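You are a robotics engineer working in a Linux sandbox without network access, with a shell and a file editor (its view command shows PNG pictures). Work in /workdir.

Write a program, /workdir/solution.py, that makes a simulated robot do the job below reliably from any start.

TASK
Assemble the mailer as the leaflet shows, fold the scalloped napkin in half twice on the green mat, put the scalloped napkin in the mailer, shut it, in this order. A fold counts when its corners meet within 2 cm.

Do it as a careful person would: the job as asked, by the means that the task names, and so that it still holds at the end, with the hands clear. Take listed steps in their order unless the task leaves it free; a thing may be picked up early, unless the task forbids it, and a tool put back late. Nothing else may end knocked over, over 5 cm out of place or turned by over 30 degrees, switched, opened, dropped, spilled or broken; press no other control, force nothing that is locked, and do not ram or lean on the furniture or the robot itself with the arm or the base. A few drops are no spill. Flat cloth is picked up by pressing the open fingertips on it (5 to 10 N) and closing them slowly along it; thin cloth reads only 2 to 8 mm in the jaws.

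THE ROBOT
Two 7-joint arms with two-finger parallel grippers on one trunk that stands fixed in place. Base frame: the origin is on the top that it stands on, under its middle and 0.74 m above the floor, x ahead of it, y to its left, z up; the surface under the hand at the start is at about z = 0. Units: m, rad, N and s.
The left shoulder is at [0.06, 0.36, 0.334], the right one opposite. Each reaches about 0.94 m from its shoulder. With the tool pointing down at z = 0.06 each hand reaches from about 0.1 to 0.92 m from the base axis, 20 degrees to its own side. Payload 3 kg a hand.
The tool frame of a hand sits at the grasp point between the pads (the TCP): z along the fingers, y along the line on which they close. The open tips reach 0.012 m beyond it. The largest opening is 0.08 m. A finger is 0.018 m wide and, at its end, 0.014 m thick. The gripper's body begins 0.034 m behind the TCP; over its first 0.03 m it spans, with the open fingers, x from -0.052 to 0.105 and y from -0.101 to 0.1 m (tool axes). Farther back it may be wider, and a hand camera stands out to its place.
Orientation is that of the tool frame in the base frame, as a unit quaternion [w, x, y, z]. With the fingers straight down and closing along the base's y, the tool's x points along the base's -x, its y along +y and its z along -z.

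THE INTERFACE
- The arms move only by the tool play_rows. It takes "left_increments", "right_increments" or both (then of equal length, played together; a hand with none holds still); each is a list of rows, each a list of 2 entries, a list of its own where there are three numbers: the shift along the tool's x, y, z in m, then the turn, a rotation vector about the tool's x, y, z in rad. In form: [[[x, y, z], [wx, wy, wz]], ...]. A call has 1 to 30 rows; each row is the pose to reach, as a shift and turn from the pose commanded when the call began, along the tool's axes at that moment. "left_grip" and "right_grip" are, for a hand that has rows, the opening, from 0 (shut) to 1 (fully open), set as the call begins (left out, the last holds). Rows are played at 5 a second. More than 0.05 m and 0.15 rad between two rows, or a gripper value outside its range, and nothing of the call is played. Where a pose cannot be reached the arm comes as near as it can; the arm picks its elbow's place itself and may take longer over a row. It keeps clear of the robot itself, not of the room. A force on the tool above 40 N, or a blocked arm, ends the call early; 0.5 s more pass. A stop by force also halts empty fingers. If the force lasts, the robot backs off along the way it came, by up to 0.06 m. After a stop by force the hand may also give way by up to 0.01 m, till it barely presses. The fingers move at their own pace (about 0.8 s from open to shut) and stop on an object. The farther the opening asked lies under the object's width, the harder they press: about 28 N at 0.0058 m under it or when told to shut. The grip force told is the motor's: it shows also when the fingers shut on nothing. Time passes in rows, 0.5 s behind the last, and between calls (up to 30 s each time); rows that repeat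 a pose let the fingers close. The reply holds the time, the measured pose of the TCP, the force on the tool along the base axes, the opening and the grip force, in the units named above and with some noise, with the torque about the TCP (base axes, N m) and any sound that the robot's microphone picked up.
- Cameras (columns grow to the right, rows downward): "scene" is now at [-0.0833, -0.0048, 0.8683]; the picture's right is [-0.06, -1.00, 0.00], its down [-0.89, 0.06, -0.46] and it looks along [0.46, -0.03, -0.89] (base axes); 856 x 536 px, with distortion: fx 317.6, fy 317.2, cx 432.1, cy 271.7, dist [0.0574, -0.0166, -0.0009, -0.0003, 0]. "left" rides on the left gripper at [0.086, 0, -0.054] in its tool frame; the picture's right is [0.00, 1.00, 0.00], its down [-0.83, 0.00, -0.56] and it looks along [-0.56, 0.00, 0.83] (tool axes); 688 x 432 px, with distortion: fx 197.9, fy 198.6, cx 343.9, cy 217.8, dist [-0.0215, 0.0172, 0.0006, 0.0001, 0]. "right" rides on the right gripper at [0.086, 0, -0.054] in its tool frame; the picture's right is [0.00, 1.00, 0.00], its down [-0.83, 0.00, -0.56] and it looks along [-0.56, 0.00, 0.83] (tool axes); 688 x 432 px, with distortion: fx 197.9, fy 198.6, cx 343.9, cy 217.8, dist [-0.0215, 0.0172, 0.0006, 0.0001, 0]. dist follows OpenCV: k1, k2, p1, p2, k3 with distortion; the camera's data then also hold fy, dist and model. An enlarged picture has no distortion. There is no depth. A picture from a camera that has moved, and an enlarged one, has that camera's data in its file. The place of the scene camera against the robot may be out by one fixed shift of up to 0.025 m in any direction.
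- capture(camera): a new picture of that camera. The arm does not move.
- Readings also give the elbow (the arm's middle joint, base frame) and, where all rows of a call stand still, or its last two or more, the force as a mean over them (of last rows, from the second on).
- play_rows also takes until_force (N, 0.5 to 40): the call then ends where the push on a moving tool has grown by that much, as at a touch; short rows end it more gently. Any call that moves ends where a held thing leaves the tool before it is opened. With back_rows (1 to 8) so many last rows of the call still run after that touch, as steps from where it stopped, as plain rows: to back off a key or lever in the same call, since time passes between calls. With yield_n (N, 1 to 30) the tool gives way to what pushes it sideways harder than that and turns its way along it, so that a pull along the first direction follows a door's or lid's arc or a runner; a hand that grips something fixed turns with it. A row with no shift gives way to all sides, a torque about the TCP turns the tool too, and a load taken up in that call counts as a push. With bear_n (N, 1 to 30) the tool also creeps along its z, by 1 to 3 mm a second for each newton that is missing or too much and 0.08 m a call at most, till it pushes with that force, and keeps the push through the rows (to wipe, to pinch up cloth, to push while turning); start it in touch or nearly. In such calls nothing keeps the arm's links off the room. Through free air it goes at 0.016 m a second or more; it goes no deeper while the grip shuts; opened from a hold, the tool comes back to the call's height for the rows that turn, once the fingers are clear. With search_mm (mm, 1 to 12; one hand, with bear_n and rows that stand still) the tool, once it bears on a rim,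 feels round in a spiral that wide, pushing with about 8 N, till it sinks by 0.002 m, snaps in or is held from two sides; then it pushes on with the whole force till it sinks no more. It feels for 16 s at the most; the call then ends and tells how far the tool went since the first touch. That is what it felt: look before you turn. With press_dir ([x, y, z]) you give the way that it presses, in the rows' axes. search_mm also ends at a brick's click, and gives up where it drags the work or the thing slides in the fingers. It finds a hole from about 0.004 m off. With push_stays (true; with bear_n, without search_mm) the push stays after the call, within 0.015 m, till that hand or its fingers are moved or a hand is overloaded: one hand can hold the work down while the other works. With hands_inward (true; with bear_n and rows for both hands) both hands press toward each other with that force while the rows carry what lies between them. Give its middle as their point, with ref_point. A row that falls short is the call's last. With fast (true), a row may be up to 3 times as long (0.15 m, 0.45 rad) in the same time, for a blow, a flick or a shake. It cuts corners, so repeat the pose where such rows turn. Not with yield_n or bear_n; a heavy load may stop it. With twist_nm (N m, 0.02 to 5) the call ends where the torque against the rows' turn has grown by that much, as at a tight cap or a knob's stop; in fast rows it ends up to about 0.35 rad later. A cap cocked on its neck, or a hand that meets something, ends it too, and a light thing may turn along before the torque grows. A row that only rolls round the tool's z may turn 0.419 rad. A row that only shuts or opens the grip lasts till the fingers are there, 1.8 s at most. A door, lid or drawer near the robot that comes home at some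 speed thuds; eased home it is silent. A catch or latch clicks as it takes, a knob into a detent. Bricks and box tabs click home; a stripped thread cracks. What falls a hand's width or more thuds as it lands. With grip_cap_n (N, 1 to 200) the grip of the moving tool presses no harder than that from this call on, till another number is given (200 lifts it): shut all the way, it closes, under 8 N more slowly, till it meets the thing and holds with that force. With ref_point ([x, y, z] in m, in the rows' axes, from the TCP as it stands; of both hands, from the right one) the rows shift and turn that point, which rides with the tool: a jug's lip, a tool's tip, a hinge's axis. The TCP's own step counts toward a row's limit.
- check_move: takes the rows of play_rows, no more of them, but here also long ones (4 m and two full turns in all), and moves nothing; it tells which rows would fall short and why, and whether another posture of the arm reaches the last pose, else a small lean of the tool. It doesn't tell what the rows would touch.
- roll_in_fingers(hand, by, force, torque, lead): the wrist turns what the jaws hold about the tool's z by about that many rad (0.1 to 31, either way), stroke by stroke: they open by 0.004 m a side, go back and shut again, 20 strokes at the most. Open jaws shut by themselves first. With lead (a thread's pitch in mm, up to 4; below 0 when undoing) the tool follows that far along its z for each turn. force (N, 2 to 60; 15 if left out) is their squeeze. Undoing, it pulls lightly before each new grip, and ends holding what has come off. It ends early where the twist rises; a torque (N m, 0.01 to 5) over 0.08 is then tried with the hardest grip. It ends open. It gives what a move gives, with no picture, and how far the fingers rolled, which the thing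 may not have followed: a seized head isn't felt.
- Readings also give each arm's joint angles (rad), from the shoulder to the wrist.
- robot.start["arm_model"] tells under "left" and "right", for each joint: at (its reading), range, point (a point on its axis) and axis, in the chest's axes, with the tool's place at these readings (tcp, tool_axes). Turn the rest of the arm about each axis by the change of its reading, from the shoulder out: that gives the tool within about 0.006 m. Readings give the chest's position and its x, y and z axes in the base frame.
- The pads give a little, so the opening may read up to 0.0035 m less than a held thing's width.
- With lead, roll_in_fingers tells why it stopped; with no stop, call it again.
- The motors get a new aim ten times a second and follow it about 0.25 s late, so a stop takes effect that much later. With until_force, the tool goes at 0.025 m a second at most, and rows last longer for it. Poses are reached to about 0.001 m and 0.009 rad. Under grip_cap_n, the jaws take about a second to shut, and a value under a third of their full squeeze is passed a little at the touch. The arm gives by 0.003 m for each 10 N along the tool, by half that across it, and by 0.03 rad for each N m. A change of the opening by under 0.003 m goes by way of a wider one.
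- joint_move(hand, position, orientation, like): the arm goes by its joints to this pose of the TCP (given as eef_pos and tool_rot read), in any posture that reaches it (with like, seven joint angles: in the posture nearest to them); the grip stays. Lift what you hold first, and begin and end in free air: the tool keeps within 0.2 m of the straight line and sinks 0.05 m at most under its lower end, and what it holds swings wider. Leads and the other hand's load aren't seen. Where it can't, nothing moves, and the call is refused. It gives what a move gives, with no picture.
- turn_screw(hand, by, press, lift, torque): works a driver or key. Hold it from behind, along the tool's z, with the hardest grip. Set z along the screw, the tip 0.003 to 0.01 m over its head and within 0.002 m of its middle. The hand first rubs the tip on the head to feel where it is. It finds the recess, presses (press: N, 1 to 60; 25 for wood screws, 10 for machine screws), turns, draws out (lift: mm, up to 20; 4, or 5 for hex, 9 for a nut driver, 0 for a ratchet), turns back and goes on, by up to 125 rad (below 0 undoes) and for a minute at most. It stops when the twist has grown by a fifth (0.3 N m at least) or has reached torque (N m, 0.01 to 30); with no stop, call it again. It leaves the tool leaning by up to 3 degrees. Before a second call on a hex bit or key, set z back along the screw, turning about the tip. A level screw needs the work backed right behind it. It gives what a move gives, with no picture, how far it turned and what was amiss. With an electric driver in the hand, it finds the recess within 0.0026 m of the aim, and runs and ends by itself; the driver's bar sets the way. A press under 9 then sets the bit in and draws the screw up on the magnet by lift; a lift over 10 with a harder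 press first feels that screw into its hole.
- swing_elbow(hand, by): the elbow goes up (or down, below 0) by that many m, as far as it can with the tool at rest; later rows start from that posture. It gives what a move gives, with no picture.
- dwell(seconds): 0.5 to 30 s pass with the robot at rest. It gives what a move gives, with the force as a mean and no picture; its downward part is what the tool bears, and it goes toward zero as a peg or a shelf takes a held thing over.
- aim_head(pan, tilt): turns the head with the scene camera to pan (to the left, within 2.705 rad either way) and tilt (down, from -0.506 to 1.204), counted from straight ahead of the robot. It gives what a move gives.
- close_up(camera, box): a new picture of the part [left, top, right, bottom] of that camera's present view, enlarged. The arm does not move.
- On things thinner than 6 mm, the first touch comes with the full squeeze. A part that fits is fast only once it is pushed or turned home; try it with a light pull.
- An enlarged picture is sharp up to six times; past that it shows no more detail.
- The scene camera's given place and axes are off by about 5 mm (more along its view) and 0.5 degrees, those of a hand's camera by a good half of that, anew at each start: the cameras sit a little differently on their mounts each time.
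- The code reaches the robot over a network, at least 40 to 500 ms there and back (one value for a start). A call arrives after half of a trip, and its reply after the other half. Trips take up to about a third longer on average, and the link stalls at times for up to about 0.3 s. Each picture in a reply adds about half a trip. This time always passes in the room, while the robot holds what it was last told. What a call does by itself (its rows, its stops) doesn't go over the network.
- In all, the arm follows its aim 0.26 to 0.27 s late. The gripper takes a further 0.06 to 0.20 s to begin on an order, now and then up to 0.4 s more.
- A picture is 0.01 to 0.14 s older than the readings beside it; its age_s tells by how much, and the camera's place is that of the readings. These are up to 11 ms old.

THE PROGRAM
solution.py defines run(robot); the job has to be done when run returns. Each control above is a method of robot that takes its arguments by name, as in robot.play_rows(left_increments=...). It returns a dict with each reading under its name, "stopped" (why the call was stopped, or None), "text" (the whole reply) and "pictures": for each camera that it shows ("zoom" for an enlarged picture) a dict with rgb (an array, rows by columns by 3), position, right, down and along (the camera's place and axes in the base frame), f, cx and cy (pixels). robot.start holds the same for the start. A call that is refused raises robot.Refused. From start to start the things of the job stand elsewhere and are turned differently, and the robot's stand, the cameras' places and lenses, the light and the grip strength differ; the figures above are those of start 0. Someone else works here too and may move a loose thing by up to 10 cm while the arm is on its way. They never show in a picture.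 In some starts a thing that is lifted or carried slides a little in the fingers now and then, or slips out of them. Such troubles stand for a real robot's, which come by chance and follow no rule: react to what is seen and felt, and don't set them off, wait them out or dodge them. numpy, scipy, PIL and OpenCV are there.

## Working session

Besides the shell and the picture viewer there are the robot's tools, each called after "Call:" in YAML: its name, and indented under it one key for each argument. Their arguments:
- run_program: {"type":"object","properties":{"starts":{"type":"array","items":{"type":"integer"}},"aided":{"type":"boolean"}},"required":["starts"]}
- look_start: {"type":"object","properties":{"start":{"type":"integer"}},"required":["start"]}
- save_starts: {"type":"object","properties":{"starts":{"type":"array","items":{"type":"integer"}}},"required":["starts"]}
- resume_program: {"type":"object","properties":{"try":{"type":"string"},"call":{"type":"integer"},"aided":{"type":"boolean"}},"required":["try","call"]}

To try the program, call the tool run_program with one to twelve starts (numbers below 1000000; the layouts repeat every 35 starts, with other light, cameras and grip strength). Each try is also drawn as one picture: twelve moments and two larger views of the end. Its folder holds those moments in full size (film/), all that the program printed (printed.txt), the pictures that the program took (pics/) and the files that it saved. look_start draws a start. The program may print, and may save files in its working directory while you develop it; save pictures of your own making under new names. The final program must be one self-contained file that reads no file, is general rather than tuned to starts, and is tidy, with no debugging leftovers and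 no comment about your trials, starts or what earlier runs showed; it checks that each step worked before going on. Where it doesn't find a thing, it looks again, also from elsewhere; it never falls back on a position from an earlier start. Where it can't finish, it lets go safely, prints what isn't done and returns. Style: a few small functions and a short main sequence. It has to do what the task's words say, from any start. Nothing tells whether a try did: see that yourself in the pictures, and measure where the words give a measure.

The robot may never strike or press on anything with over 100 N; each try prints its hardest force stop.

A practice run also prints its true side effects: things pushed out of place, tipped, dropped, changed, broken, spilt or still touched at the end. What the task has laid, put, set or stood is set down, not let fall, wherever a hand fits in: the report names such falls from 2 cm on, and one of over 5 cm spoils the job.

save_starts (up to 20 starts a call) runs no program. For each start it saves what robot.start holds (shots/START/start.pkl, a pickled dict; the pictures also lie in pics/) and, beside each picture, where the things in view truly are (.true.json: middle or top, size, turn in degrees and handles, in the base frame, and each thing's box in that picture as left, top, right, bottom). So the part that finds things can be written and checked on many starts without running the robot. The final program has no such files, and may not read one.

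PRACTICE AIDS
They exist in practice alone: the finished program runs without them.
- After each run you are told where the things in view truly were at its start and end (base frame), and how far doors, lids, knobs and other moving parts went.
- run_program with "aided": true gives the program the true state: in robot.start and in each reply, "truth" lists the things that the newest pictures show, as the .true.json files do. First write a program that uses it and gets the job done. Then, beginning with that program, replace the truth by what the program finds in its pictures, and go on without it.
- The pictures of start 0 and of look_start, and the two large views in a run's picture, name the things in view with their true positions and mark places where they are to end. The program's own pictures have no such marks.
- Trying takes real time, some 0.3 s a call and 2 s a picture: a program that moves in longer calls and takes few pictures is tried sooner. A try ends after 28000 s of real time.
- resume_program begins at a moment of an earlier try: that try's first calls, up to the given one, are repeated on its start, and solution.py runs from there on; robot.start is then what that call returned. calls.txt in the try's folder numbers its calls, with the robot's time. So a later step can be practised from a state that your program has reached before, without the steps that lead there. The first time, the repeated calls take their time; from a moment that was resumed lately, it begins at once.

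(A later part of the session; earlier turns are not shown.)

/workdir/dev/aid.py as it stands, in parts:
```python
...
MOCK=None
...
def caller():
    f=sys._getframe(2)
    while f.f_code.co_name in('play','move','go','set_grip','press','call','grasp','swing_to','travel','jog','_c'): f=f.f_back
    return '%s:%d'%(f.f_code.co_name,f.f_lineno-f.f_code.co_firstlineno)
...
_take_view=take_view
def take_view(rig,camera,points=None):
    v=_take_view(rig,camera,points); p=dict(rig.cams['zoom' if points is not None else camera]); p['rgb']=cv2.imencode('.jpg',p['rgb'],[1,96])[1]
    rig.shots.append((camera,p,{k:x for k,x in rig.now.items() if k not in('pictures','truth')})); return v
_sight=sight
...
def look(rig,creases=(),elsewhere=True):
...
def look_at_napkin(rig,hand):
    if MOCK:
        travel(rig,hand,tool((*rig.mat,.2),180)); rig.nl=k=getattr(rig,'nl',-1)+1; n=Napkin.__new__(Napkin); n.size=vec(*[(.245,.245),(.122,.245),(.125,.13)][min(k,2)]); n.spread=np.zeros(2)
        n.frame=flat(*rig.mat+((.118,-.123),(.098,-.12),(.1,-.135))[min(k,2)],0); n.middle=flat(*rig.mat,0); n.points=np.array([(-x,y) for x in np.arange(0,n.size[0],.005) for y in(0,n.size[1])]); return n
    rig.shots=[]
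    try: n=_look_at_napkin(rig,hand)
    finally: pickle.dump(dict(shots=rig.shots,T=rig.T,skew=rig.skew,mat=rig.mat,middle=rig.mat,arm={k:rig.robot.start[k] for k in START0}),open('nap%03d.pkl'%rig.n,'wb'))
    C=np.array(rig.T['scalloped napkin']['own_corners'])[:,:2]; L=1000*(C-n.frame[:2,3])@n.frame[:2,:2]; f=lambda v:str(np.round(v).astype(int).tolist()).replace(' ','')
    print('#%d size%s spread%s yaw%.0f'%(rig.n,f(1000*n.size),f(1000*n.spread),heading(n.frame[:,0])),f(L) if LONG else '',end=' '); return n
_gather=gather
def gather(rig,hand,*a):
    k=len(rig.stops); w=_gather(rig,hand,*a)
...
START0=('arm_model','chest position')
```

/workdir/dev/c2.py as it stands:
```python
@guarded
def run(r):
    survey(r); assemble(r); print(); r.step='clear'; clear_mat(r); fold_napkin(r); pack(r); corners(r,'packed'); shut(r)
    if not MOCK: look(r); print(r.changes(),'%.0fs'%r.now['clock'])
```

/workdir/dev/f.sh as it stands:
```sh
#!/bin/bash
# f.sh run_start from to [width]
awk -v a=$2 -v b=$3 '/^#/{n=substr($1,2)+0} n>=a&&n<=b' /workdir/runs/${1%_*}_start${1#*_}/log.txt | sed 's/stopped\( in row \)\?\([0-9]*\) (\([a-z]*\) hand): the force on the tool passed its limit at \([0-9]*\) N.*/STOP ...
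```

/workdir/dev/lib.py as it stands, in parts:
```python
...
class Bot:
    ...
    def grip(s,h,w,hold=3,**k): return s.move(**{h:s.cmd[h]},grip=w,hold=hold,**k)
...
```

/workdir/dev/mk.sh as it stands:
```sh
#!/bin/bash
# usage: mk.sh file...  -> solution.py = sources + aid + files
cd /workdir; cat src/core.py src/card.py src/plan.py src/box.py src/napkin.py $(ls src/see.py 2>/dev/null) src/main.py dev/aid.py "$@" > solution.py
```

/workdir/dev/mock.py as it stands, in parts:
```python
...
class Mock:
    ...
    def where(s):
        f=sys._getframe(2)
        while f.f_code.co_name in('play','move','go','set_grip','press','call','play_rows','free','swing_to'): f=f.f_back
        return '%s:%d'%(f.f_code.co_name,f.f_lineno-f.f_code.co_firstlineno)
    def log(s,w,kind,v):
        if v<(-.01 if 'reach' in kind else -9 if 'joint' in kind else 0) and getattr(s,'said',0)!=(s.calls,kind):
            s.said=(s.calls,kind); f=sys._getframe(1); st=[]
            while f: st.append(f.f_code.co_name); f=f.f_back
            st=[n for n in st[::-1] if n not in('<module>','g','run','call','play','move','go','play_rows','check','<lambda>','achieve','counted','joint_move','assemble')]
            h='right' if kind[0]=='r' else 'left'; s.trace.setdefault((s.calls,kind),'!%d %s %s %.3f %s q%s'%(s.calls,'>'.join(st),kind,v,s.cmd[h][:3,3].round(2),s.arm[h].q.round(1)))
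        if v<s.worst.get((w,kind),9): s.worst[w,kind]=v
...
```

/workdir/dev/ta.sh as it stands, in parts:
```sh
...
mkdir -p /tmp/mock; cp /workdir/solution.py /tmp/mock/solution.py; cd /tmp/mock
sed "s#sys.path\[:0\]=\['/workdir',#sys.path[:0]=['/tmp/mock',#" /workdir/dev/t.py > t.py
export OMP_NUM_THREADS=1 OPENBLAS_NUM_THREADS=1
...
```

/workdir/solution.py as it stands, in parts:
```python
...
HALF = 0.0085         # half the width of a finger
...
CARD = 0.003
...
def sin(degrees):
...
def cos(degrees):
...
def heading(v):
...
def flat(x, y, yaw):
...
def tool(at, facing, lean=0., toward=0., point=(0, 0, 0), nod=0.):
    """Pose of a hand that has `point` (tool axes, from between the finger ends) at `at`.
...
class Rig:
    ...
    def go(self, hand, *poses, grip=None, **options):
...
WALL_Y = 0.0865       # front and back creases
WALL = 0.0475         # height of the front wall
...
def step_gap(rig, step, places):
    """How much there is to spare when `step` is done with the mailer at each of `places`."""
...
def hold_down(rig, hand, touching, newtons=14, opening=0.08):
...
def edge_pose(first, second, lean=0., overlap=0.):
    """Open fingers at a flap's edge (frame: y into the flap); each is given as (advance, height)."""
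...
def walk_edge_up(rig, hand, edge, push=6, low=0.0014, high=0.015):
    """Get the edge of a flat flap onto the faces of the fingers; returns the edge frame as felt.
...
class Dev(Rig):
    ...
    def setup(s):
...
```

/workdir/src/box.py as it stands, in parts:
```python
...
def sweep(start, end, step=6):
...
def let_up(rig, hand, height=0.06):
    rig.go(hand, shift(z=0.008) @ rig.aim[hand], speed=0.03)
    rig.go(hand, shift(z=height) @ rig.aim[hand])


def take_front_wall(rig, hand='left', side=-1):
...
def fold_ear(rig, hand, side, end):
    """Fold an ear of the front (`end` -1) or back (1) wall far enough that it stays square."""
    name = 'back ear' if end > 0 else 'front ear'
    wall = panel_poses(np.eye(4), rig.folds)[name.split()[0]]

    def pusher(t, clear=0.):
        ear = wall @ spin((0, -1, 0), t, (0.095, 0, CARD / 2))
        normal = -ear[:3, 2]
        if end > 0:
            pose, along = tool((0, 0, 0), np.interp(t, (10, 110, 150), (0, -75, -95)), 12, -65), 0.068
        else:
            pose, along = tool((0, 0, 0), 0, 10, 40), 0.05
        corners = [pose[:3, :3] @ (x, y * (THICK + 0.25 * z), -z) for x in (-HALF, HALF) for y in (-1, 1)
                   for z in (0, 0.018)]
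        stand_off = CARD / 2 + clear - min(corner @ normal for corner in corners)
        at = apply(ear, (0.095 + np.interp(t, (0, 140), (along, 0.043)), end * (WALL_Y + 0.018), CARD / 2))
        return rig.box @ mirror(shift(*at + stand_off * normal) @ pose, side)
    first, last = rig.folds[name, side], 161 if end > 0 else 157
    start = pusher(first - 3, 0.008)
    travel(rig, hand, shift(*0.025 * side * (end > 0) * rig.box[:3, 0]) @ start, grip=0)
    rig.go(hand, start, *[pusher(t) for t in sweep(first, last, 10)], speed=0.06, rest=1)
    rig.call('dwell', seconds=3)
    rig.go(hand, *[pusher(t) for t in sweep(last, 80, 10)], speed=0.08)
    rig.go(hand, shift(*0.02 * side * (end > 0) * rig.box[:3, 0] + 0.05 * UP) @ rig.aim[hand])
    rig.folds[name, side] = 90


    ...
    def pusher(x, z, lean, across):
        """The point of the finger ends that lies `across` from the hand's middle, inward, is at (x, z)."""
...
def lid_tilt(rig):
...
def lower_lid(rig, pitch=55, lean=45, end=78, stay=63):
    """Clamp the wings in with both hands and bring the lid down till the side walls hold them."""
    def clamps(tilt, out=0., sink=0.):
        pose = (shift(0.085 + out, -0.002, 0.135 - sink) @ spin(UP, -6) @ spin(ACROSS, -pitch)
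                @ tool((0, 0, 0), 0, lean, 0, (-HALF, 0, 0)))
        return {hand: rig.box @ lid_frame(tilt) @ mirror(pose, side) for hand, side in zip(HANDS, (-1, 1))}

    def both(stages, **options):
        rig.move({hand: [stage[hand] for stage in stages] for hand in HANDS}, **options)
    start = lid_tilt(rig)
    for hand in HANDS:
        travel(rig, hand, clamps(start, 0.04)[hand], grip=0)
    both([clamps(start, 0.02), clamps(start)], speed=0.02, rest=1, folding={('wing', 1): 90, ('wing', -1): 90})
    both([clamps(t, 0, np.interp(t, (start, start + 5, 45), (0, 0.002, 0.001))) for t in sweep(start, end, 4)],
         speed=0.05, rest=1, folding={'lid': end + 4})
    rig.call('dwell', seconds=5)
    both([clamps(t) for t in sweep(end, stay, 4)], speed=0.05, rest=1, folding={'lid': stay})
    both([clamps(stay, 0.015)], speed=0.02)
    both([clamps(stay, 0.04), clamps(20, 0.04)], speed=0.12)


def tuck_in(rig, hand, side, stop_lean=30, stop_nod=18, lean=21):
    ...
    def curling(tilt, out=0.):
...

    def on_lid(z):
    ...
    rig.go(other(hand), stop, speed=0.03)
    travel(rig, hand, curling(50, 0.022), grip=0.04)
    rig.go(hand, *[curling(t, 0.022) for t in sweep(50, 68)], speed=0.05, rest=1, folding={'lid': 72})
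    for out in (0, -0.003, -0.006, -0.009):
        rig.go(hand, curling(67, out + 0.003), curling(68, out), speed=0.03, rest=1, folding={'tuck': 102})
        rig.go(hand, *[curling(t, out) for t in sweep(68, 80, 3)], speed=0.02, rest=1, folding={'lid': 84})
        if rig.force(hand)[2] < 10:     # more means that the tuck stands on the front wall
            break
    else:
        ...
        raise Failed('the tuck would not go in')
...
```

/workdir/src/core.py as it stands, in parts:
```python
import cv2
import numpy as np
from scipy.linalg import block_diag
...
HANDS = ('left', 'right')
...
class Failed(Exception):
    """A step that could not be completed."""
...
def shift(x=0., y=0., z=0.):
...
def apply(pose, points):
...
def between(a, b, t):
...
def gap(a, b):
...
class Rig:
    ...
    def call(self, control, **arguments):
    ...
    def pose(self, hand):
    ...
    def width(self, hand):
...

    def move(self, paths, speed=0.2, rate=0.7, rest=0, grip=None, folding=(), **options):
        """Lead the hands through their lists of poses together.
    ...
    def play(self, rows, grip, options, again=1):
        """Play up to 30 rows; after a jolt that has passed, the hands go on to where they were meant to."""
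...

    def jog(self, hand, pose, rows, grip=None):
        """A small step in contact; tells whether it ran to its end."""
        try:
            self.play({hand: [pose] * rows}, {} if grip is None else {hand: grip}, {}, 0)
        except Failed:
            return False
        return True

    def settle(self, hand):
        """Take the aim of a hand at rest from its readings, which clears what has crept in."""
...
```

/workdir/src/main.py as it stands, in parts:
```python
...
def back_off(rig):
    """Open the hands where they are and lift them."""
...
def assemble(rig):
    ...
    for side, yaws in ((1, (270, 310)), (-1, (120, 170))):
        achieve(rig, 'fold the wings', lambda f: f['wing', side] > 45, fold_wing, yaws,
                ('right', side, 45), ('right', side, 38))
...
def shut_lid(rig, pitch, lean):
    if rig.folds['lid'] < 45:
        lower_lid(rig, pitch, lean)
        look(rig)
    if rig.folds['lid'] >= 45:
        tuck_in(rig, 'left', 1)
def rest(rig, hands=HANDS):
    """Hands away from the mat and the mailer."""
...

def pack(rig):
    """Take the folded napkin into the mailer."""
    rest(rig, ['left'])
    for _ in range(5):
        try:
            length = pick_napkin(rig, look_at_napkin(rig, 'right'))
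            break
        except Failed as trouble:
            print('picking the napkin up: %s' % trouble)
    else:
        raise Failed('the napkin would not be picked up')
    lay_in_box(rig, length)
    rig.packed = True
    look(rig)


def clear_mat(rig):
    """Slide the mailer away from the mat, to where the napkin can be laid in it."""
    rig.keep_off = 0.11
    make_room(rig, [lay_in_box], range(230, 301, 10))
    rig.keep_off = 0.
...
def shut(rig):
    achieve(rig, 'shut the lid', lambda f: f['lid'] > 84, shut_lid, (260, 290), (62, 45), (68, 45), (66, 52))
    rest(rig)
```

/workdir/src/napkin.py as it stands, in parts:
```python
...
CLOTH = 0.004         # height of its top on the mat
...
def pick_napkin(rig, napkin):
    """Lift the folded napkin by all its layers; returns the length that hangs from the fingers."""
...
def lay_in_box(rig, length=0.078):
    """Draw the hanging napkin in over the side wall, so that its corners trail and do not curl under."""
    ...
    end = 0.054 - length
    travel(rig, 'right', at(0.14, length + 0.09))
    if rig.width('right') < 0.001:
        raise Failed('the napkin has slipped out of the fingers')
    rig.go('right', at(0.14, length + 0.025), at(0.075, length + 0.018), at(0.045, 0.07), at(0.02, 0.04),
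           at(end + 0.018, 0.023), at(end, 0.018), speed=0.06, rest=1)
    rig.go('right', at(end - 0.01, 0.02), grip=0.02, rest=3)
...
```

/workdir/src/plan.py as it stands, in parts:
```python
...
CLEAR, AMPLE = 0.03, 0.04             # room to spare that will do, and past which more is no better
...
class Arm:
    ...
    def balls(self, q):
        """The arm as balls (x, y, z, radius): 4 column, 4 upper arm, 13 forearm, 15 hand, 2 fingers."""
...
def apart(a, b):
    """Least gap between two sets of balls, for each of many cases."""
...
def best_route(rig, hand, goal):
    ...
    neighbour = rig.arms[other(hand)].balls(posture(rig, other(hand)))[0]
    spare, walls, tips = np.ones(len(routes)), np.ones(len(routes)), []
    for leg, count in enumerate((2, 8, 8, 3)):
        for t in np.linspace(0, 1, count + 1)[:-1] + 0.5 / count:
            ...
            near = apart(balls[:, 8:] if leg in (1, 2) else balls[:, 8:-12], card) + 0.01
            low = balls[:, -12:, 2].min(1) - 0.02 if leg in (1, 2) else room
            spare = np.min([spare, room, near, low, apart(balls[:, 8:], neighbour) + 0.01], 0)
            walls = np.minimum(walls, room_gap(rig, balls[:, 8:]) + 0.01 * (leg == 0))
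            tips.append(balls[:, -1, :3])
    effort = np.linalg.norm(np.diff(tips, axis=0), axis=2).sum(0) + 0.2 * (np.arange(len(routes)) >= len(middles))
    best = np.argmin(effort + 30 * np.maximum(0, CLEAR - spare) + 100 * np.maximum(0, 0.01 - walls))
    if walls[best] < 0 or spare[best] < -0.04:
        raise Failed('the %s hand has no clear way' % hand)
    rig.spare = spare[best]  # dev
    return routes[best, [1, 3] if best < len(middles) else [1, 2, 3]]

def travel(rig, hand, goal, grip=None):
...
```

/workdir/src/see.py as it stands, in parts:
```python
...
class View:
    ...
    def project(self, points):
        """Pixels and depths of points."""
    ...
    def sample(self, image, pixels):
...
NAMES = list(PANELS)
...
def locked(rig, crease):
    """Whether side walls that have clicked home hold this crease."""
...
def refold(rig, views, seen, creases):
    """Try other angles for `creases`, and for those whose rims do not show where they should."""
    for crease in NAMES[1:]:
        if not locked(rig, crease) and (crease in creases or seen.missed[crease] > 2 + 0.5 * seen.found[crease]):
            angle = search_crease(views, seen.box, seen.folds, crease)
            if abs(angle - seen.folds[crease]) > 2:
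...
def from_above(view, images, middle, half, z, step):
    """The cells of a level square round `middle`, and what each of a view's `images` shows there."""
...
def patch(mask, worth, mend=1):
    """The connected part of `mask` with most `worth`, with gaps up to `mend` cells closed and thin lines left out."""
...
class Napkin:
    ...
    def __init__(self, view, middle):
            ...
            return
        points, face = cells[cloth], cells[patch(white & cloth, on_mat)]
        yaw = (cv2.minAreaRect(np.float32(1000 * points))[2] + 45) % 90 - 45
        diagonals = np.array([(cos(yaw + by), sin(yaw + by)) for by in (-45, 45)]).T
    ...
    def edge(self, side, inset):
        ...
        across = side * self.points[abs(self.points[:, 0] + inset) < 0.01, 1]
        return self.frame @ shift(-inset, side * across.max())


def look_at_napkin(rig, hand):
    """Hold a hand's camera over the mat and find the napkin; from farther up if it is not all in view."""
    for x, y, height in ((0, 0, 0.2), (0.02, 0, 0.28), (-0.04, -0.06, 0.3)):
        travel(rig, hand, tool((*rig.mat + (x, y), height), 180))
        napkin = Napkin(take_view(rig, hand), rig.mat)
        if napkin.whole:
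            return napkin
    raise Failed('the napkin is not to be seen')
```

```bash
cd /workdir; for s in 70 71 72 74 76 78 84 90 92 96 99 103; do echo "=== $s $(grep -h '^-- raise_front' runs/070_start$s/log.txt | tr '\n' ' ') mingap $(grep walk_edge runs/070_start$s/log.txt | grep -o 'gap[0-9-]*' | sort | head -1) $(awk '/-- raise_front/{print m; exit} /M=/{match($0,/M=\([^)]*\)/); m=substr($0,RSTART,RLENGTH)}' runs/070_start$s/log.txt)"; grep -h "== blank" runs/070_start$s/log.txt | cut -c9-100; done; dev/f.sh 070_76 50 64 170
```

```text
=== 70 -- raise_front_wall(180,) at call 50  mingap gap14 M=(416,-347,2,167,0)
 [-0.036  0.02   0.057  0.039] [ 0.418 -0.426] 168
 [0.02  0.02  0.005 0.039] [ 0.417 -0.43 ] 169
=== 71 -- raise_front_wall(180,) at call 53  mingap gap13 M=(406,-382,2,170,0)
 [-0.113  0.02   0.142  0.04 ] [ 0.405 -0.409] 169
=== 72 -- raise_front_wall(180,) at call 75  mingap gap25 M=(390,-199,2,180,0)
 [-0.094  0.028  0.12   0.031] [ 0.385 -0.37 ] 171
 [0.025 0.028 0.013 0.032] [ 0.39 -0.38] 180
=== 74 -- raise_front_wall(180,) at call 50  mingap  M=(324,-279,2,207,0)
 [-0.069  0.019  0.069  0.039] [ 0.324 -0.41 ] 207
 [0.001 0.019 0.001 0.035] [ 0.329 -0.411] 208
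=== 76 -- raise_front_wall(180,) at call 51 -- raise_front_wall(180,) at call 75 -- raise_front_wall(180,) at call 97  mingap gap10 M=(368,-376,2,163,0)
 [-0.099  0.012  0.09   0.027] [ 0.369 -0.457] 164
 [-0.01   0.012  0.004  0.021] [ 0.371 -0.453] 166
 [-0.01   0.012  0.004  0.023] [ 0.373 -0.454] 166
 [-0.01   0.013  0.004  0.023] [ 0.372 -0.455] 166
=== 78 -- raise_front_wall(180,) at call 51  mingap  M=(421,-183,2,178,0)
 [-0.05   0.028  0.089  0.03 ] [ 0.42 -0.41] 180
=== 84 -- raise_front_wall(180,) at call 51  mingap  M=(390,-182,2,186,0)
 [-0.046  0.028  0.086  0.036] [ 0.39 -0.35] 180
=== 90 -- raise_front_wall(180,) at call 102  mingap  M=(360,-409,2,199,0)
 [-0.152  0.021  0.005  0.022] [ 0.309 -0.42 ] 259
 [-0.15   0.021  0.179  0.015] [ 0.39 -0.44] 190
 [-0.032  0.021  0.06   0.022] [ 0.36 -0.44] 200
=== 92 -- raise_front_wall(180,) at call 50  mingap  M=(378,-164,2,182,0)
 [-0.08   0.028  0.12   0.034] [ 0.39 -0.44] 180
=== 96 -- raise_front_wall(180,) at call 128  mingap  M=(450,-278,2,180,0)
 [-0.043  0.021  0.001  0.028] [ 0.473 -0.397] 156
 [-0.041  0.021  0.011  0.018] [ 0.468 -0.401] 160
 [-0.028  0.021  0.061  0.009] [ 0.45 -0.41] 180
 [-0.028  0.021  0.062  0.008] [ 0.45 -0.41] 180
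 [-0.028  0.021  0.062  0.008] [ 0.45 -0.41] 180
=== 99 -- raise_front_wall(180,) at call 52  mingap  M=(419,-280,2,180,0)
 [-0.034  0.024  0.066  0.03 ] [ 0.42 -0.41] 180
=== 103 -- raise_front_wall(180,) at call 107 -- raise_front_wall(180,) at call 151  mingap gap19 M=(363,-220,2,197,0)
 [-0.144  0.027  0.115  0.03 ] [ 0.34  -0.423] 255
 [-0.074  0.027  0.074  0.032] [ 0.365 -0.39 ] 203
 [-0.003  0.027  0.005  0.023] [ 0.362 -0.383] 199
 [0.    0.027 0.021 0.022] [ 0.362 -0.404] 196
 [0.016 0.027 0.007 0.022] [ 0.362 -0.425] 193
 [0.022 0.027 0.007 0.019] [ 0.369 -0.429] 194
#52 88s hold_down:1  R[0,0,0] w80.1 
#54 92s hold_down:2  M=(369,-376,2,163,0) R[-3,2,18] w79.0 
#55 94s walk_edge_up:6  L[1,0,0] w79.3 R[-2,4,19] w79.0 
#56 96s walk_edge_up:6  R[-2,4,17] w79.0 gap18
#57 97s walk_edge_up:6  L[0,0,0] w79.3 R[-3,4,19] w79.0 gap16
#58 99s walk_edge_up:7  R[-3,3,19] w79.0 gap18
#59 100s walk_edge_up:9  R[-3,2,19] w79.0 gap20
#60 103s walk_edge_up:17  L[1,5,2] w79.6 R[-1,2,18] w79.7 gap15
#61 105s walk_edge_up:17  M=(369,-378,2,163,0) R[1,0,2] w80.1 gap13 | the left forearm leant on something, up to 22 N | stopped in row 7 (left hand): the arm was blocked 
#62 106s walk_edge_up:17  M=(369,-377,2,163,0) gap12 | the left forearm leant on something, up to 16 N | STOP r3 right 40N
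#63 108s back_off:3  M=(369,-376,2,163,0) L[0,0,1] w39.5 R[0,0,0] w40.1 gap13 | the right forearm leant on something, up to 12 N
#64 109s back_off:4  gap13 | the right forearm leant on something, up to 15 N | stopped in row 3 (right hand): the arm was blocked
```

```bash
cd /workdir; dev/mk.sh dev/c2.py; cat > /tmp/q.py <<'E'
import sys; sys.path[:0]=['/workdir','/workdir/dev']
import solution as S, mock, numpy as np
from solution import *
def variant(hold):
    def way(rig):
        hold_down(rig,'right',rig.box@hold,18)
        edge = walk_edge_up(rig, 'left', rig.box @ flat(0, -WALL_Y - WALL, 0))
        arc = [(WALL * (1 - cos(t)) + 0.003, 0.012 + WALL * sin(t)) for t in (10, 18, 26, 35, 50, 70, 90)]
        rig.go('left', *[edge @ edge_pose(p, p, 35, 0.007) for p in arc], speed=0.02, rate=0.3, rest=2)
    return way
V={'old180':tool((0, 0.04, CARD + 0.0533 * sin(5.5)), 180, 5.5, 90),'old0':tool((0, 0.04, CARD + 0.0533 * sin(5.5)), 0, 5.5, 90)}
for y,l in((0.0,15),(0.02,15),(0.0,22),(0.03,20)): V['f90 y%.2f l%d'%(y,l)]=tool((0,y,CARD),90,l,90,(HALF,0,0))
for y,l in((0.0,15),(0.02,15),(0.0,22)): V['c180 y%.2f l%d'%(y,l)]=tool((0,y,CARD),180,l,90)
for st in (6,20,0,4,26,22):
    m=mock.Mock(st); S.MOCK=m; r=Dev(m); r.setup()
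    places = np.array([flat(x, r.mat[1] - y, yaw) for x in np.arange(0.3, 0.5, 0.03) for y in np.arange(0.32, 0.48, 0.03) for yaw in range(150,221,10)])
    print(st,r.mat)
    for k,h in V.items():
        sp=step_gap(r,variant(h),places); b=places[sp.argmax()]
        print('  ',k,'%.3f'%sp.max(),(sp>.02).sum(),(sp>.01).sum(),np.round(b[:2,3]-(0,r.mat[1]),2),round(heading(b[:,0])%360))
E
python3 /tmp/q.py
```

```text
6 [0.32 0.08]
   old180 0.032 13 77 [ 0.33 -0.41] 210
   old0 0.005 0 0 [ 0.39 -0.32] 180
   f90 y0.00 l15 -0.010 0 0 [ 0.33 -0.44] 180
   f90 y0.02 l15 0.009 0 0 [ 0.33 -0.44] 190
   f90 y0.00 l22 0.016 0 38 [ 0.33 -0.44] 180
   f90 y0.03 l20 0.038 50 138 [ 0.33 -0.44] 180
   c180 y0.00 l15 0.028 11 75 [ 0.33 -0.41] 210
   c180 y0.02 l15 0.040 21 93 [ 0.39 -0.44] 180
   c180 y0.00 l22 0.040 20 99 [ 0.39 -0.44] 180
20 [0.32 0.03]
   old180 0.037 61 91 [ 0.36 -0.44] 180
   old0 0.001 0 0 [ 0.42 -0.41] 170
   f90 y0.00 l15 -0.010 0 0 [ 0.33 -0.44] 180
   f90 y0.02 l15 0.009 0 0 [ 0.33 -0.41] 190
   f90 y0.00 l22 0.017 0 73 [ 0.36 -0.38] 160
   f90 y0.03 l20 0.039 114 156 [ 0.33 -0.44] 180
   c180 y0.00 l15 0.031 54 92 [ 0.33 -0.41] 200
   c180 y0.02 l15 0.040 70 110 [ 0.33 -0.41] 200
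   c180 y0.00 l22 0.040 74 127 [ 0.33 -0.41] 200
0 [0.37 0.08]
   old180 0.037 66 130 [ 0.36 -0.38] 200
   old0 0.016 0 11 [ 0.45 -0.32] 180
   f90 y0.00 l15 -0.010 0 0 [ 0.33 -0.41] 190
   f90 y0.02 l15 0.009 0 0 [ 0.33 -0.41] 200
   f90 y0.00 l22 0.018 0 88 [ 0.36 -0.41] 160
   f90 y0.03 l20 0.039 136 204 [ 0.33 -0.32] 180
   c180 y0.00 l15 0.031 54 126 [ 0.33 -0.41] 210
   c180 y0.02 l15 0.040 90 152 [ 0.36 -0.35] 200
   c180 y0.00 l22 0.040 95 163 [ 0.33 -0.38] 210
4 [0.32 0.13]
   old180 0.037 36 87 [ 0.36 -0.44] 200
   old0 0.019 0 8 [ 0.39 -0.32] 180
   f90 y0.00 l15 0.006 0 0 [ 0.3  -0.32] 170
   f90 y0.02 l15 0.008 0 0 [ 0.33 -0.35] 170
   f90 y0.00 l22 0.017 0 63 [ 0.33 -0.41] 200
   f90 y0.03 l20 0.039 87 147 [ 0.33 -0.44] 200
   c180 y0.00 l15 0.030 31 86 [ 0.33 -0.44] 210
   c180 y0.02 l15 0.040 44 106 [ 0.33 -0.44] 210
   c180 y0.00 l22 0.040 41 99 [ 0.33 -0.41] 210
26 [0.32 0.13]
   old180 0.037 62 101 [ 0.36 -0.44] 200
   old0 0.031 3 17 [ 0.39 -0.32] 180
   f90 y0.00 l15 0.011 0 1 [ 0.33 -0.32] 170
   f90 y0.02 l15 0.014 0 1 [ 0.33 -0.32] 170
   f90 y0.00 l22 0.018 0 74 [ 0.33 -0.32] 180
   f90 y0.03 l20 0.039 127 169 [ 0.33 -0.44] 200
   c180 y0.00 l15 0.030 59 98 [ 0.33 -0.44] 210
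   c180 y0.02 l15 0.040 76 123 [ 0.33 -0.44] 210
   c180 y0.00 l22 0.040 71 119 [ 0.33 -0.41] 210
22 [0.37 0.28]
   old180 0.040 94 136 [ 0.3  -0.32] 170
   old0 0.040 92 129 [ 0.3  -0.32] 170
   f90 y0.00 l15 0.040 42 61 [ 0.3  -0.32] 170
   f90 y0.02 l15 0.040 54 89 [ 0.3  -0.32] 170
   f90 y0.00 l22 0.040 42 64 [ 0.3  -0.32] 170
   f90 y0.03 l20 0.040 78 119 [ 0.3  -0.32] 170
   c180 y0.00 l15 0.040 75 111 [ 0.33 -0.35] 160
   c180 y0.02 l15 0.040 91 130 [ 0.3  -0.32] 170
   c180 y0.00 l22 0.040 69 109 [ 0.3  -0.32] 170
```

```bash
cd /workdir; for r in 035 039 044 061 062 063; do f=$(ls -d runs/${r}_* | head -1); echo $r; grep -A4 "^def raise_front_wall" $f/solution.py | cut -c1-170 | sed -n 1,4p; done; dev/f.sh 070_78 52 68 150
```

```text
035
def raise_front_wall(rig, box):
    hold_down(rig, 'right', box @ tool((0, 0.04, CARD + 0.0533 * sin(5.5)), 180, 5.5, 90), 18)
    edge = walk_edge_up(rig, 'left', box @ flat(0, -WALL_Y - WALL, 0))
    lean_back(rig, 'left', edge, 32)
039
def raise_front_wall(rig):
    hold_down(rig, 'right', rig.box @ tool((0, 0.04, CARD + 0.0533 * sin(5.5)), 180, 5.5, 90), 18)
    edge = walk_edge_up(rig, 'left', rig.box @ flat(0, -WALL_Y - WALL, 0))
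    arc = [(WALL * (1 - cos(t)) + 0.0035, 0.012 + WALL * sin(t)) for t in (10, 18, 26, 35, 50, 70, 90)]
044
def raise_front_wall(rig):
    hold_down(rig, 'right', rig.box @ tool((0, 0.04, CARD + 0.0533 * sin(5.5)), 180, 5.5, 90), 18)
    edge = walk_edge_up(rig, 'left', rig.box @ flat(0, -WALL_Y - WALL, 0))
    arc = [(WALL * (1 - cos(t)) + 0.0035, 0.012 + WALL * sin(t)) for t in (10, 18, 26, 35, 50, 70, 90)]
061
def raise_front_wall(rig):
    hold_down(rig, 'right', rig.box @ tool((0, 0.04, CARD + 0.0533 * sin(5.5)), 180, 5.5, 90), 18)
    edge = walk_edge_up(rig, 'left', rig.box @ flat(0, -WALL_Y - WALL, 0))
    arc = [(WALL * (1 - cos(t)) + 0.0035, 0.012 + WALL * sin(t)) for t in (10, 18, 26, 35, 50, 70, 90)]
062
def raise_front_wall(rig, facing=180):
    hold_down(rig, 'right', rig.box @ tool((0, 0.04, CARD + 0.0533 * sin(5.5)), facing, 5.5, 90), 18)
    edge = walk_edge_up(rig, 'left', rig.box @ flat(0, -WALL_Y - WALL, 0))
    arc = [(WALL * (1 - cos(t)) + 0.0035, 0.012 + WALL * sin(t)) for t in (10, 18, 26, 35, 50, 70, 90)]
063
def raise_front_wall(rig, facing=180):
    hold_down(rig, 'right', rig.box @ tool((0, 0.04, CARD + 0.0533 * sin(5.5)), facing, 5.5, 90), 18)
    edge = walk_edge_up(rig, 'left', rig.box @ flat(0, -WALL_Y - WALL, 0))
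    arc = [(WALL * (1 - cos(t)) + 0.003, 0.012 + WALL * sin(t)) for t in (10, 18, 26, 35, 50, 70, 90)]
#52 78s hold_down:1  R[0,0,-1] w80.0 
#53 79s hold_down:2  L[1,0,-1] w0.1 
#54 81s hold_down:2  M=(422,-183,2,178,0) R[-3,-1,17] w80.0 
#55 83s walk_edge_up:6  L[-1,-1,0] w80.0 R[-4,-1,18] w80.0 
#56 86s walk_edge_up:6  R[-4,-1,19] w79.9 
#57 87s walk_edge_up:6  L[0,0,-1] w80.0 R[-3,0,17] w79.9 
#58 89s walk_edge_up:7  R[-4,-1,18] w80.0 
#59 90s walk_edge_up:9  R[-4,-1,19] w80.0 
#60 92s walk_edge_up:17  M=(422,-183,2,179,0) L[1,6,1] w79.6 R[-3,-2,18] w80.0 
#61 96s walk_edge_up:17  M=(422,-183,7,179,4) B=4 L[0,6,0] w79.6 R[-4,-2,20] w80.0 
#62 102s walk_edge_up:17  M=(422,-184,8,178,4) F=8 L[0,6,-2] w79.9 R[-5,-4,20] w80.0 
#63 107s raise_front_wall:4  M=(422,-184,8,178,5) F=102 L[1,5,-1] w79.9 R[-4,-4,21] w80.0 
#64 109s raise_front_wall:5  M=(422,-184,2,178,0) F=51 B=0 R[-3,-3,19] w80.0 
#65 110s let_up:1  M=(422,-183,2,179,0) 
#66 111s let_up:2  M=(421,-183,2,179,0) 
   look 8 pics 3 err -0.5,0.7,-0.1 share 0.75 doubt 0.5 moved 0   
== raise_back_wall () [-0.044  0.04   0.056] ('left', -1) [(0.43, -0.41, 200)]
```

```bash
cd /workdir; python3 - <<'E'
s=open('/tmp/q.py').read()
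a=s.index("for y,l in((0.0,15),(0.02,15),(0.0,22),(0.03"); b=s.index('for st in')
s=s[:a]+"""for f in (180,0):
  for n in (-20,-12,12,20): V['f%d nod%d'%(f,n)]=tool((0, 0.04, CARD + 0.0533 * sin(5.5)), f, 5.5, 90,(np.sign(n)*HALF,0,0),n)
"""+s[b:].replace('(6,20,0,4,26,22)','(6,20,0,4)')
open('/tmp/q.py','w').write(s)
E
python3 /tmp/q.py | grep -v " 0 0 \["
```

```text
6 [0.32 0.08]
   old180 0.032 13 77 [ 0.33 -0.41] 210
   f180 nod-20 0.031 3 46 [ 0.33 -0.44] 210
   f180 nod-12 0.031 8 62 [ 0.33 -0.44] 210
   f180 nod12 0.013 0 8 [ 0.39 -0.32] 180
   f180 nod20 0.013 0 9 [ 0.33 -0.38] 160
   f0 nod-20 0.012 0 4 [ 0.33 -0.38] 160
   f0 nod-12 0.012 0 2 [ 0.36 -0.32] 170
   f0 nod12 0.032 10 21 [ 0.3  -0.41] 200
   f0 nod20 0.040 16 37 [ 0.3  -0.38] 200
20 [0.32 0.03]
   old180 0.037 61 91 [ 0.36 -0.44] 180
   f180 nod-20 0.040 36 62 [ 0.39 -0.41] 200
   f180 nod-12 0.040 47 81 [ 0.36 -0.41] 200
   f180 nod12 0.015 0 20 [ 0.36 -0.32] 170
   f180 nod20 0.016 0 20 [ 0.36 -0.32] 170
   f0 nod-20 0.015 0 9 [ 0.36 -0.32] 170
   f0 nod-12 0.012 0 2 [ 0.36 -0.32] 170
   f0 nod12 0.034 14 21 [ 0.3  -0.38] 180
   f0 nod20 0.040 35 46 [ 0.3  -0.35] 200
0 [0.37 0.08]
   old180 0.037 66 130 [ 0.36 -0.38] 200
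   old0 0.016 0 11 [ 0.45 -0.32] 180
   f180 nod-20 0.040 39 86 [ 0.39 -0.41] 210
   f180 nod-12 0.040 56 116 [ 0.36 -0.38] 210
   f180 nod12 0.023 8 59 [ 0.39 -0.35] 160
   f180 nod20 0.023 7 66 [ 0.39 -0.35] 160
   f0 nod-20 0.023 5 53 [ 0.39 -0.35] 160
   f0 nod-12 0.023 5 34 [ 0.39 -0.35] 160
   f0 nod12 0.032 16 41 [ 0.3  -0.41] 200
   f0 nod20 0.040 28 57 [ 0.3  -0.38] 200
4 [0.32 0.13]
   old180 0.037 36 87 [ 0.36 -0.44] 200
   old0 0.019 0 8 [ 0.39 -0.32] 180
   f180 nod-20 0.040 22 56 [ 0.3  -0.35] 160
   f180 nod-12 0.040 30 75 [ 0.36 -0.44] 210
   f180 nod12 0.024 3 38 [ 0.36 -0.35] 170
   f180 nod20 0.022 2 47 [ 0.36 -0.35] 170
   f0 nod-20 0.022 2 37 [ 0.36 -0.35] 170
   f0 nod-12 0.023 1 24 [ 0.36 -0.35] 170
   f0 nod12 0.032 8 25 [ 0.3  -0.44] 190
   f0 nod20 0.040 14 43 [ 0.3  -0.44] 200
```

```bash
cd /workdir; python3 - <<'E'
import re
def sub(f,a,b):
    s=open(f).read(); assert s.count(a)==1,(f,a,s.count(a)); open(f,'w').write(s.replace(a,b))
s=open('src/core.py').read()
a=s.index("    def move(self, paths"); b=s.index("    def jog(")
s=s[:a]+'''    def rows(self, paths, speed=0.24, rate=0.74):
        """The lists of poses in `paths`, filled in to five a second."""
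        paths = {hand: [self.aim[hand]] + list(path) for hand, path in paths.items()}
        rows = {hand: [] for hand in paths}
        for i in range(max(map(len, paths.values())) - 1):
            legs = {hand: (path[min(i, len(path) - 1)], path[min(i + 1, len(path) - 1)])
                    for hand, path in paths.items()}
            seconds = max(max(far / speed, turn / rate) for far, turn in (gap(*leg) for leg in legs.values()))
            count = max(1, int(np.ceil(5 * seconds - 0.01)))
            for hand, leg in legs.items():
                rows[hand] += [between(*leg, k / count) for k in range(1, count + 1)]
        return rows

    def send(self, rows, grip, options):
        """One call of up to 30 rows; returns how many were played, or None if it was stopped."""
        arguments = dict(options)
        for hand, poses in rows.items():
            steps = [np.linalg.inv(self.aim[hand]) @ pose for pose in poses[:30]]
            arguments[hand + '_increments'] = [
                [step[:3, 3].tolist(), Rotation.from_matrix(step[:3, :3]).as_rotvec().tolist()] for step in steps]
            if hand in grip:
                arguments[hand + '_grip'] = float(np.clip(grip[hand] / 0.08, 0, 1))
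        reply = self.call('play_rows', **arguments)
        if reply['stopped']:
            self.aim = {hand: self.pose(hand) for hand in HANDS}
            return None
        short = dict(re.findall(r'(left|right) hand out of reach\\D*(\\d+)', reply['text']))
        played = min([len(steps), *map(int, short.values())])
        for hand, poses in rows.items():
            self.aim[hand] = self.pose(hand) if 'bear_n' in options else poses[played - 1]
            if hand in short:
                self.settle(hand)
        return played

    def move(self, paths, speed=0.2, rate=0.7, rest=0, grip=None, folding=(), **options):
        """Lead the hands through their lists of poses together, going on after a short row or a passing jolt.

        `grip` maps hands to openings, `folding` creases to the angles that the move leaves them at.
        """
        self.folds.update(folding)
        rows = {hand: poses + poses[-1:] * rest for hand, poses in self.rows(paths, speed, rate).items()}
        jolted = False
        for _ in range(max(map(len, rows.values())) // 30 + 6):
            count, before = max(map(len, rows.values())), dict(self.aim)
            if not count:
                break
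            played = self.send(rows, grip or {}, options)
            if played is None:
                if jolted:
                    raise Failed('a move was stopped: %s' % self.now['stopped'])
                played, jolted = int(np.argmin([sum(np.dot(gap(self.aim[hand], rows[hand][i]), (1, 0.1))
                                                    for hand in rows) for i in range(min(count, 30))])), True
                back = {hand: [rows[hand][played] if hand in rows else before[hand]] for hand in HANDS}
                if self.send(self.rows(back, 0.03, 0.3), {}, {}) is None:
                    raise Failed('a move was stopped: %s' % self.now['stopped'])
            rows = self.rows({hand: poses[played:] for hand, poses in rows.items()})

'''+s[b:]
open('src/core.py','w').write(s)
sub('src/core.py','''        try:
            self.play({hand: [pose] * rows}, {} if grip is None else {hand: grip}, {}, 0)
        except Failed:
            return False
        return True
''','''        return self.send(self.rows({hand: [pose] * rows}), {} if grip is None else {hand: grip}, {}) is not None
''')
sub('src/core.py','import cv2\n','import re\n\nimport cv2\n')
# routes: shortfalls of each leg and kind count for themselves
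sub('src/plan.py','''    spare, walls, tips = np.ones(len(routes)), np.ones(len(routes)), []
''','''    spare, walls, tips = np.ones((4, 4, len(routes))), np.ones(len(routes)), []
''')
sub('src/plan.py','''            low = balls[:, -12:, 2].min(1) - 0.02 if leg in (1, 2) else room
            spare = np.min([spare, room, near, low, apart(balls[:, 8:], neighbour) + 0.01], 0)
''','''            low = balls[:, -12:, 2].min(1) - 0.02 + (leg in (0, 3))
            spare[leg] = np.minimum(spare[leg], [room, near, low, apart(balls[:, 8:], neighbour) + 0.01])
''')
sub('src/plan.py','''    best = np.argmin(effort + 30 * np.maximum(0, CLEAR - spare) + 100 * np.maximum(0, 0.01 - walls))
    if walls[best] < 0 or spare[best] < -0.04:
        raise Failed('the %s hand has no clear way' % hand)
    rig.spare = spare[best]  # dev
''','''    lack = np.maximum(0, CLEAR - spare)
    best = np.argmin(effort + 20 * lack.max((0, 1)) + 10 * lack.sum((0, 1)) + 100 * np.maximum(0, 0.01 - walls))
    if walls[best] < 0 or spare[..., best].min() < -0.04:
        raise Failed('the %s hand has no clear way' % hand)
    rig.spare = spare[..., best].min()  # dev
''')
# ears
sub('src/box.py','''        at = apply(ear, (0.095 + np.interp(t, (0, 140), (along, 0.043)), end * (WALL_Y + 0.018), CARD / 2))
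''','''        up = np.interp(t, (0, 30), (0.027 if end > 0 else 0.018, 0.018))
        at = apply(ear, (0.095 + np.interp(t, (0, 140), (along, 0.043)), end * (WALL_Y + up), CARD / 2))
''')
sub('src/box.py','''    rig.go(hand, start, *[pusher(t) for t in sweep(first, last, 10)], speed=0.06, rest=1)
''','''    rig.go(hand, start, *[pusher(t) for t in sweep(first, last, 10)], speed=0.06, rest=1, folding={(name, side): 90})
''')
sub('src/box.py','''@ rig.aim[hand])
    rig.folds[name, side] = 90
''','''@ rig.aim[hand])
''')
# lid
sub('src/box.py','''    both([clamps(t, 0, np.interp(t, (start, start + 5, 45), (0, 0.002, 0.001))) for t in sweep(start, end, 4)],
''','''    both([clamps(t, 0, np.interp(t - start, (0, 5, 50), (0, 0.002, 0.001))) for t in sweep(start, end, 4)],
''')
sub('src/box.py','''    travel(rig, hand, curling(50, 0.022), grip=0.04)
    rig.go(hand, *[curling(t, 0.022) for t in sweep(50, 68)], speed=0.05, rest=1, folding={'lid': 72})
    for out in (0, -0.003, -0.006, -0.009):
        rig.go(hand, curling(67, out + 0.003), curling(68, out), speed=0.03, rest=1, folding={'tuck': 102})
        rig.go(hand, *[curling(t, out) for t in sweep(68, 80, 3)], speed=0.02, rest=1, folding={'lid': 84})
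''','''    tilt = np.clip(lid_tilt(rig) + 6, 68, 75)
    travel(rig, hand, curling(50, 0.022), grip=0.04)
    rig.go(hand, *[curling(t, 0.022) for t in sweep(50, tilt)], speed=0.05, rest=1, folding={'lid': tilt + 4})
    for out in (0, -0.003, -0.006, -0.009):
        rig.go(hand, curling(tilt - 1, out + 0.003), curling(tilt, out), speed=0.03, rest=1, folding={'tuck': 102})
        rig.go(hand, *[curling(t, out) for t in sweep(tilt, 80, 3)], speed=0.02, rest=1, folding={'lid': 84})
''')
# vision
sub('src/see.py','''    """Try other angles for `creases`, and for those whose rims do not show where they should."""
    for crease in NAMES[1:]:
        if not locked(rig, crease) and (crease in creases or seen.missed[crease] > 2 + 0.5 * seen.found[crease]):
''','''    """Try other angles for `creases`, and for bent ones whose rims do not show where they should."""
    for crease in NAMES[1:]:
        bent = crease in ('front', 'back') or abs(seen.folds[crease]) > 8
        amiss = bent and seen.missed[crease] > 2 + 0.5 * seen.found[crease]
        if not locked(rig, crease) and (crease in creases or amiss):
''')
sub('src/see.py','''        points, face = cells[cloth], cells[patch(white & cloth, on_mat)]
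''','''        self.near, (self.inside, around) = middle, (
            change(np.uint8(cloth), np.ones((27, 27))) > 0 for change in (cv2.erode, cv2.dilate))
        self.outside = on_mat & ~around
        points, face = cells[cloth], cells[patch(white & cloth, on_mat)]
''')
sub('src/see.py','''        return self.frame @ shift(-inset, side * across.max())
''','''        return self.frame @ shift(-inset, side * across.max())

    def confirm(self, view):
        """Make sure that it still lies as it was seen."""
        pink, free = from_above(view, (view.pink, view.free), self.near, 0.26, CLOTH, 0.001)[1:]
        wrong = (free > 0.5) & np.where(pink < -0.2, self.inside, self.outside)
        print('c%d' % wrong.sum(), end=' ')  # dev
        if wrong.sum() > 600:
            raise Failed('the napkin has been moved')
''')
s=open('src/see.py').read()+'''

def napkin_inside(rig):
    """Whether the right hand, held over the open mailer, sees the white of the napkin on its floor."""
    view = take_view(rig, 'right')
    pixels = view.project(apply(rig.box, np.mgrid[-0.07:0.07:29j, -0.06:0.06:25j, 0.006:0.006:1j].T[0]))[0]
    free, white = (view.sample(image, pixels) for image in (view.free, view.free & (abs(view.pink) < 0.2)))
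    print('white %.2f of %.2f' % (white.sum() / (free.sum() + 1), free.mean()), end=' ')  # dev
    return white.sum() > 0.3 * free.sum()
'''
open('src/see.py','w').write(s)
sub('src/main.py',"f['wing', side] > 45","f['wing', side] > 30")
s=open('src/main.py').read()
a=s.index("def pack(rig)"); b=s.index("def clear_mat")
s=s[:a]+'''def pack(rig):
    """Take the folded napkin into the mailer."""
    rest(rig, ['left'])
    for _ in range(5):
        napkin = look_at_napkin(rig, 'right')
        if napkin.spread.max() > 0.035:
            break
        try:
            lay_in_box(rig, pick_napkin(rig, napkin))
        except Failed as trouble:
            print('packing the napkin: %s' % trouble)
            back_off(rig)
            continue
        rig.packed = napkin_inside(rig)
        if rig.packed:
            return look(rig)
    raise Failed('the napkin could not be put in the mailer')


'''+s[b:]
open('src/main.py','w').write(s)
sub('src/main.py','''    if rig.folds['lid'] < 45:
        lower_lid(rig, pitch, lean)
        look(rig)
''','''    if not 45 <= rig.folds['lid'] <= 74:
        lower_lid(rig, pitch, lean)
        look(rig)
''')
sub('src/main.py','''(62, 45), (68, 45), (66, 52))
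    rest(rig)
''','''(62, 45), (68, 45), (66, 52))
    rest(rig)
    look(rig, ['lid', 'tuck'], elsewhere=False)
    if rig.folds['lid'] < 84 or rig.folds['tuck'] < 65:
        raise Failed('the lid is not tucked in')
''')
sub('src/napkin.py','''    travel(rig, 'right', at(0.14, length + 0.09))
    if rig.width('right') < 0.001:
''','''    travel(rig, 'right', at(0.14, length + 0.09))
    look(rig, elsewhere=False)
    travel(rig, 'right', at(0.14, length + 0.06))
    if rig.width('right') < 0.001:
''')
sub('dev/aid.py',"'play','move','go','set_grip','press','call','grasp'","'send','move','go','set_grip','press','call','grasp'")
sub('dev/aid.py',"def take_view(rig,camera,points=None):\n","def take_view(rig,camera,points=None):\n    if MOCK: return\n")
sub('dev/aid.py',"n.spread=np.zeros(2)\n","n.spread=np.zeros(2); n.confirm=lambda v:0\n")
sub('dev/aid.py',"_gather=gather\n","""_napkin_inside=napkin_inside
def napkin_inside(rig):
    if MOCK: return True
    rig.shots=[]; ok=_napkin_inside(rig); pickle.dump(dict(shots=rig.shots,T=rig.T,skew=rig.skew,mat=rig.mat,box=rig.box,arm={k:rig.robot.start[k] for k in START0}),open('nap%03d.pkl'%rig.n,'wb')); return ok
_gather=gather
""")
sub('dev/mock.py',"in('play','move','go','set_grip','press','call','play_rows','free','swing_to')","in('send','move','go','set_grip','press','call','play_rows','free','swing_to')")
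sub('dev/mock.py',"'call','play','move'","'call','send','move'")
E
dev/mk.sh dev/c2.py; time dev/ta.sh 6 0; cat /tmp/mock/6.txt /tmp/mock/0.txt | cut -c1-170
```

```text
== blank [-0.098  0.02   0.095  0.026] [ 0.369 -0.456] 164
== blank [-0.003  0.02   0.006  0.017] [ 0.372 -0.454] 167
-- raise_front_wall(180,) at call 34
== raise_back_wall () [-0.124  0.015  0.029] ('right', 1) [(0.4, -0.35, 220)]
     route spare right -0.002 approach [ 0.331 -0.258  0.14 ]
-- raise_back_wall() at call 68
== crease_back_wall ('right', 1, 18) [-0.05   0.019  0.022] ('left', -1) [(0.4, -0.33, 208)]
== crease_back_wall ('right', 1, 18) [-0.027  0.029  0.03 ] ('left', 1) [(0.46, -0.38, 150)]
-- crease_back_wall('right', 1, 18) at call 106
== fold_ears ('right', 1) [-0.122  0.012  0.02 ] ('right', 1) [(0.49, -0.47, 240)]
== fold_ears ('right', 1) [0.008 0.017 0.03 ] ('right', 1) [(0.49, -0.44, 250)]
-- fold_ears('right', 1) at call 138
== fold_ears ('left', -1) [-0.056  0.021  0.029] ('left', -1) [(0.46, -0.41, 310)]
-- fold_ears('left', -1) at call 172
-- close_side('left', -1) at call 194
== close_side ('right', 1) [0.017 0.04  0.05 ] ('right', 1) [(0.43, -0.41, 310)]
     route spare left 0.008 stand_clear [0.33  0.05  0.212]
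-- close_side('right', 1) at call 222
== fold_wing ('right', 1, 38) [-0.019  0.04   0.048] ('left', -1) [(0.43, -0.41, 290)]
-- fold_wing('right', 1, 38) at call 245
== fold_wing ('right', -1, 45) [-0.17   0.04   0.043] ('left', -1) [(0.31, -0.32, 150)]
-- fold_wing('right', -1, 45) at call 267
-- fold_tuck('right', -1, 15, 180) at call 281
== clear 0.078 [-0.074  0.04   0.03 ] ('left', -1) [(0.46, -0.56, 230)]
== shut_lid (66, 52) [-0.318  0.019  0.046] ('right', -1) [(0.34, -0.32, 270)]
-- shut_lid(66, 52) at call 448
stops
6 [0.32 0.08] 1075s 468 calls 26
!94 make_room>move_box>take_front_wall l pole -0.000 [ 0.29 -0.2   0.05] q[ 1.8  0.7 -0.6  2.   0.2  0.5  1.7]
!99 make_room>move_box>take_front_wall>grasp>set_grip l pole -0.017 [ 0.3  -0.21  0.03] q[ 1.8  0.8 -0.6  2.   0.4  0.5  1.6]
!100 make_room>move_box>slide_box l pole -0.018 [ 0.3  -0.21  0.03] q[ 1.9  0.8 -0.6  2.   0.4  0.5  1.6]
!199 close_side arms -0.005 [ 0.37 -0.29  0.05] q[ 1.4  1.  -0.4  1.4  0.4  0.9  1.6]
!200 close_side arms -0.002 [ 0.37 -0.29  0.05] q[ 1.4  1.  -0.4  1.4  0.4  0.8  1.6]
!203 close_side arms -0.000 [ 0.36 -0.29  0.06] q[ 1.5  0.9 -0.4  1.5  0.5  0.9  1.6]
!204 make_room>move_box>stand_clear>travel>travel>swing_to arms -0.001 [ 0.36 -0.29  0.09] q[ 1.5  0.9 -0.5  1.5  0.4  0.9  1.6]
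!339 fold_napkin>fold_by_ridge>both l reach -0.033 [0.42 0.17 0.14] q[-0.7  0.7  1.3  2.3  2.4 -0.6 -3.6]
== blank [-0.035  0.02   0.046  0.036] [ 0.418 -0.412] 164
== blank [0.011 0.02  0.006 0.037] [ 0.441 -0.428] 169
-- raise_front_wall(180,) at call 33
== raise_back_wall () [-0.093  0.034  0.07 ] ('left', 1) [(0.43, -0.41, 190)]
-- raise_back_wall() at call 67
== crease_back_wall ('right', 1, 18) [-0.061  0.04   0.045] ('left', 1) [(0.43, -0.32, 170)]
-- crease_back_wall('right', 1, 18) at call 106
== fold_ears ('right', 1) [-0.066  0.032  0.033] ('right', 1) [(0.49, -0.44, 250)]
-- fold_ears('right', 1) at call 136
== fold_ears ('left', -1) [-0.031  0.026  0.043] ('left', -1) [(0.46, -0.44, 300)]
-- fold_ears('left', -1) at call 169
-- close_side('left', -1) at call 191
== close_side ('right', 1) [0.021 0.04  0.1  ] ('right', 1) [(0.46, -0.41, 300)]
     route spare left 0.012 stand_clear [0.33  0.05  0.212]
-- close_side('right', 1) at call 217
-- fold_wing('right', 1, 38) at call 236
== fold_wing ('right', -1, 45) [-0.18   0.04   0.045] ('left', -1) [(0.34, -0.32, 150)]
-- fold_wing('right', -1, 45) at call 257
-- fold_tuck('right', -1, 15, 180) at call 271
== clear 0.078 [-0.066  0.04   0.03 ] ('left', -1) [(0.46, -0.41, 250)]
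== shut_lid (66, 52) [-0.067  0.026  0.07 ] ('left', -1) [(0.4, -0.35, 280)]
-- shut_lid(66, 52) at call 438
stops
0 [0.37 0.08] 1025s 458 calls 26
!196 close_side arms -0.002 [ 0.38 -0.31  0.05] q[ 1.2  1.  -0.1  1.3  0.1  0.9  1.6]
!433 shut>shut_lid>lower_lid>both l pole -0.004 [ 0.34 -0.18  0.07] q[ 1.9  0.7 -0.8  2.2  2.8  0.7 -2.7]
!447 shut>shut_lid>tuck_in l pole -0.001 [ 0.32 -0.29  0.08] q[ 1.7  0.8 -0.5  1.9  0.   0.1 -0.1]
real	2m0.625s
user	2m59.511s
sys	0m7.900s
```

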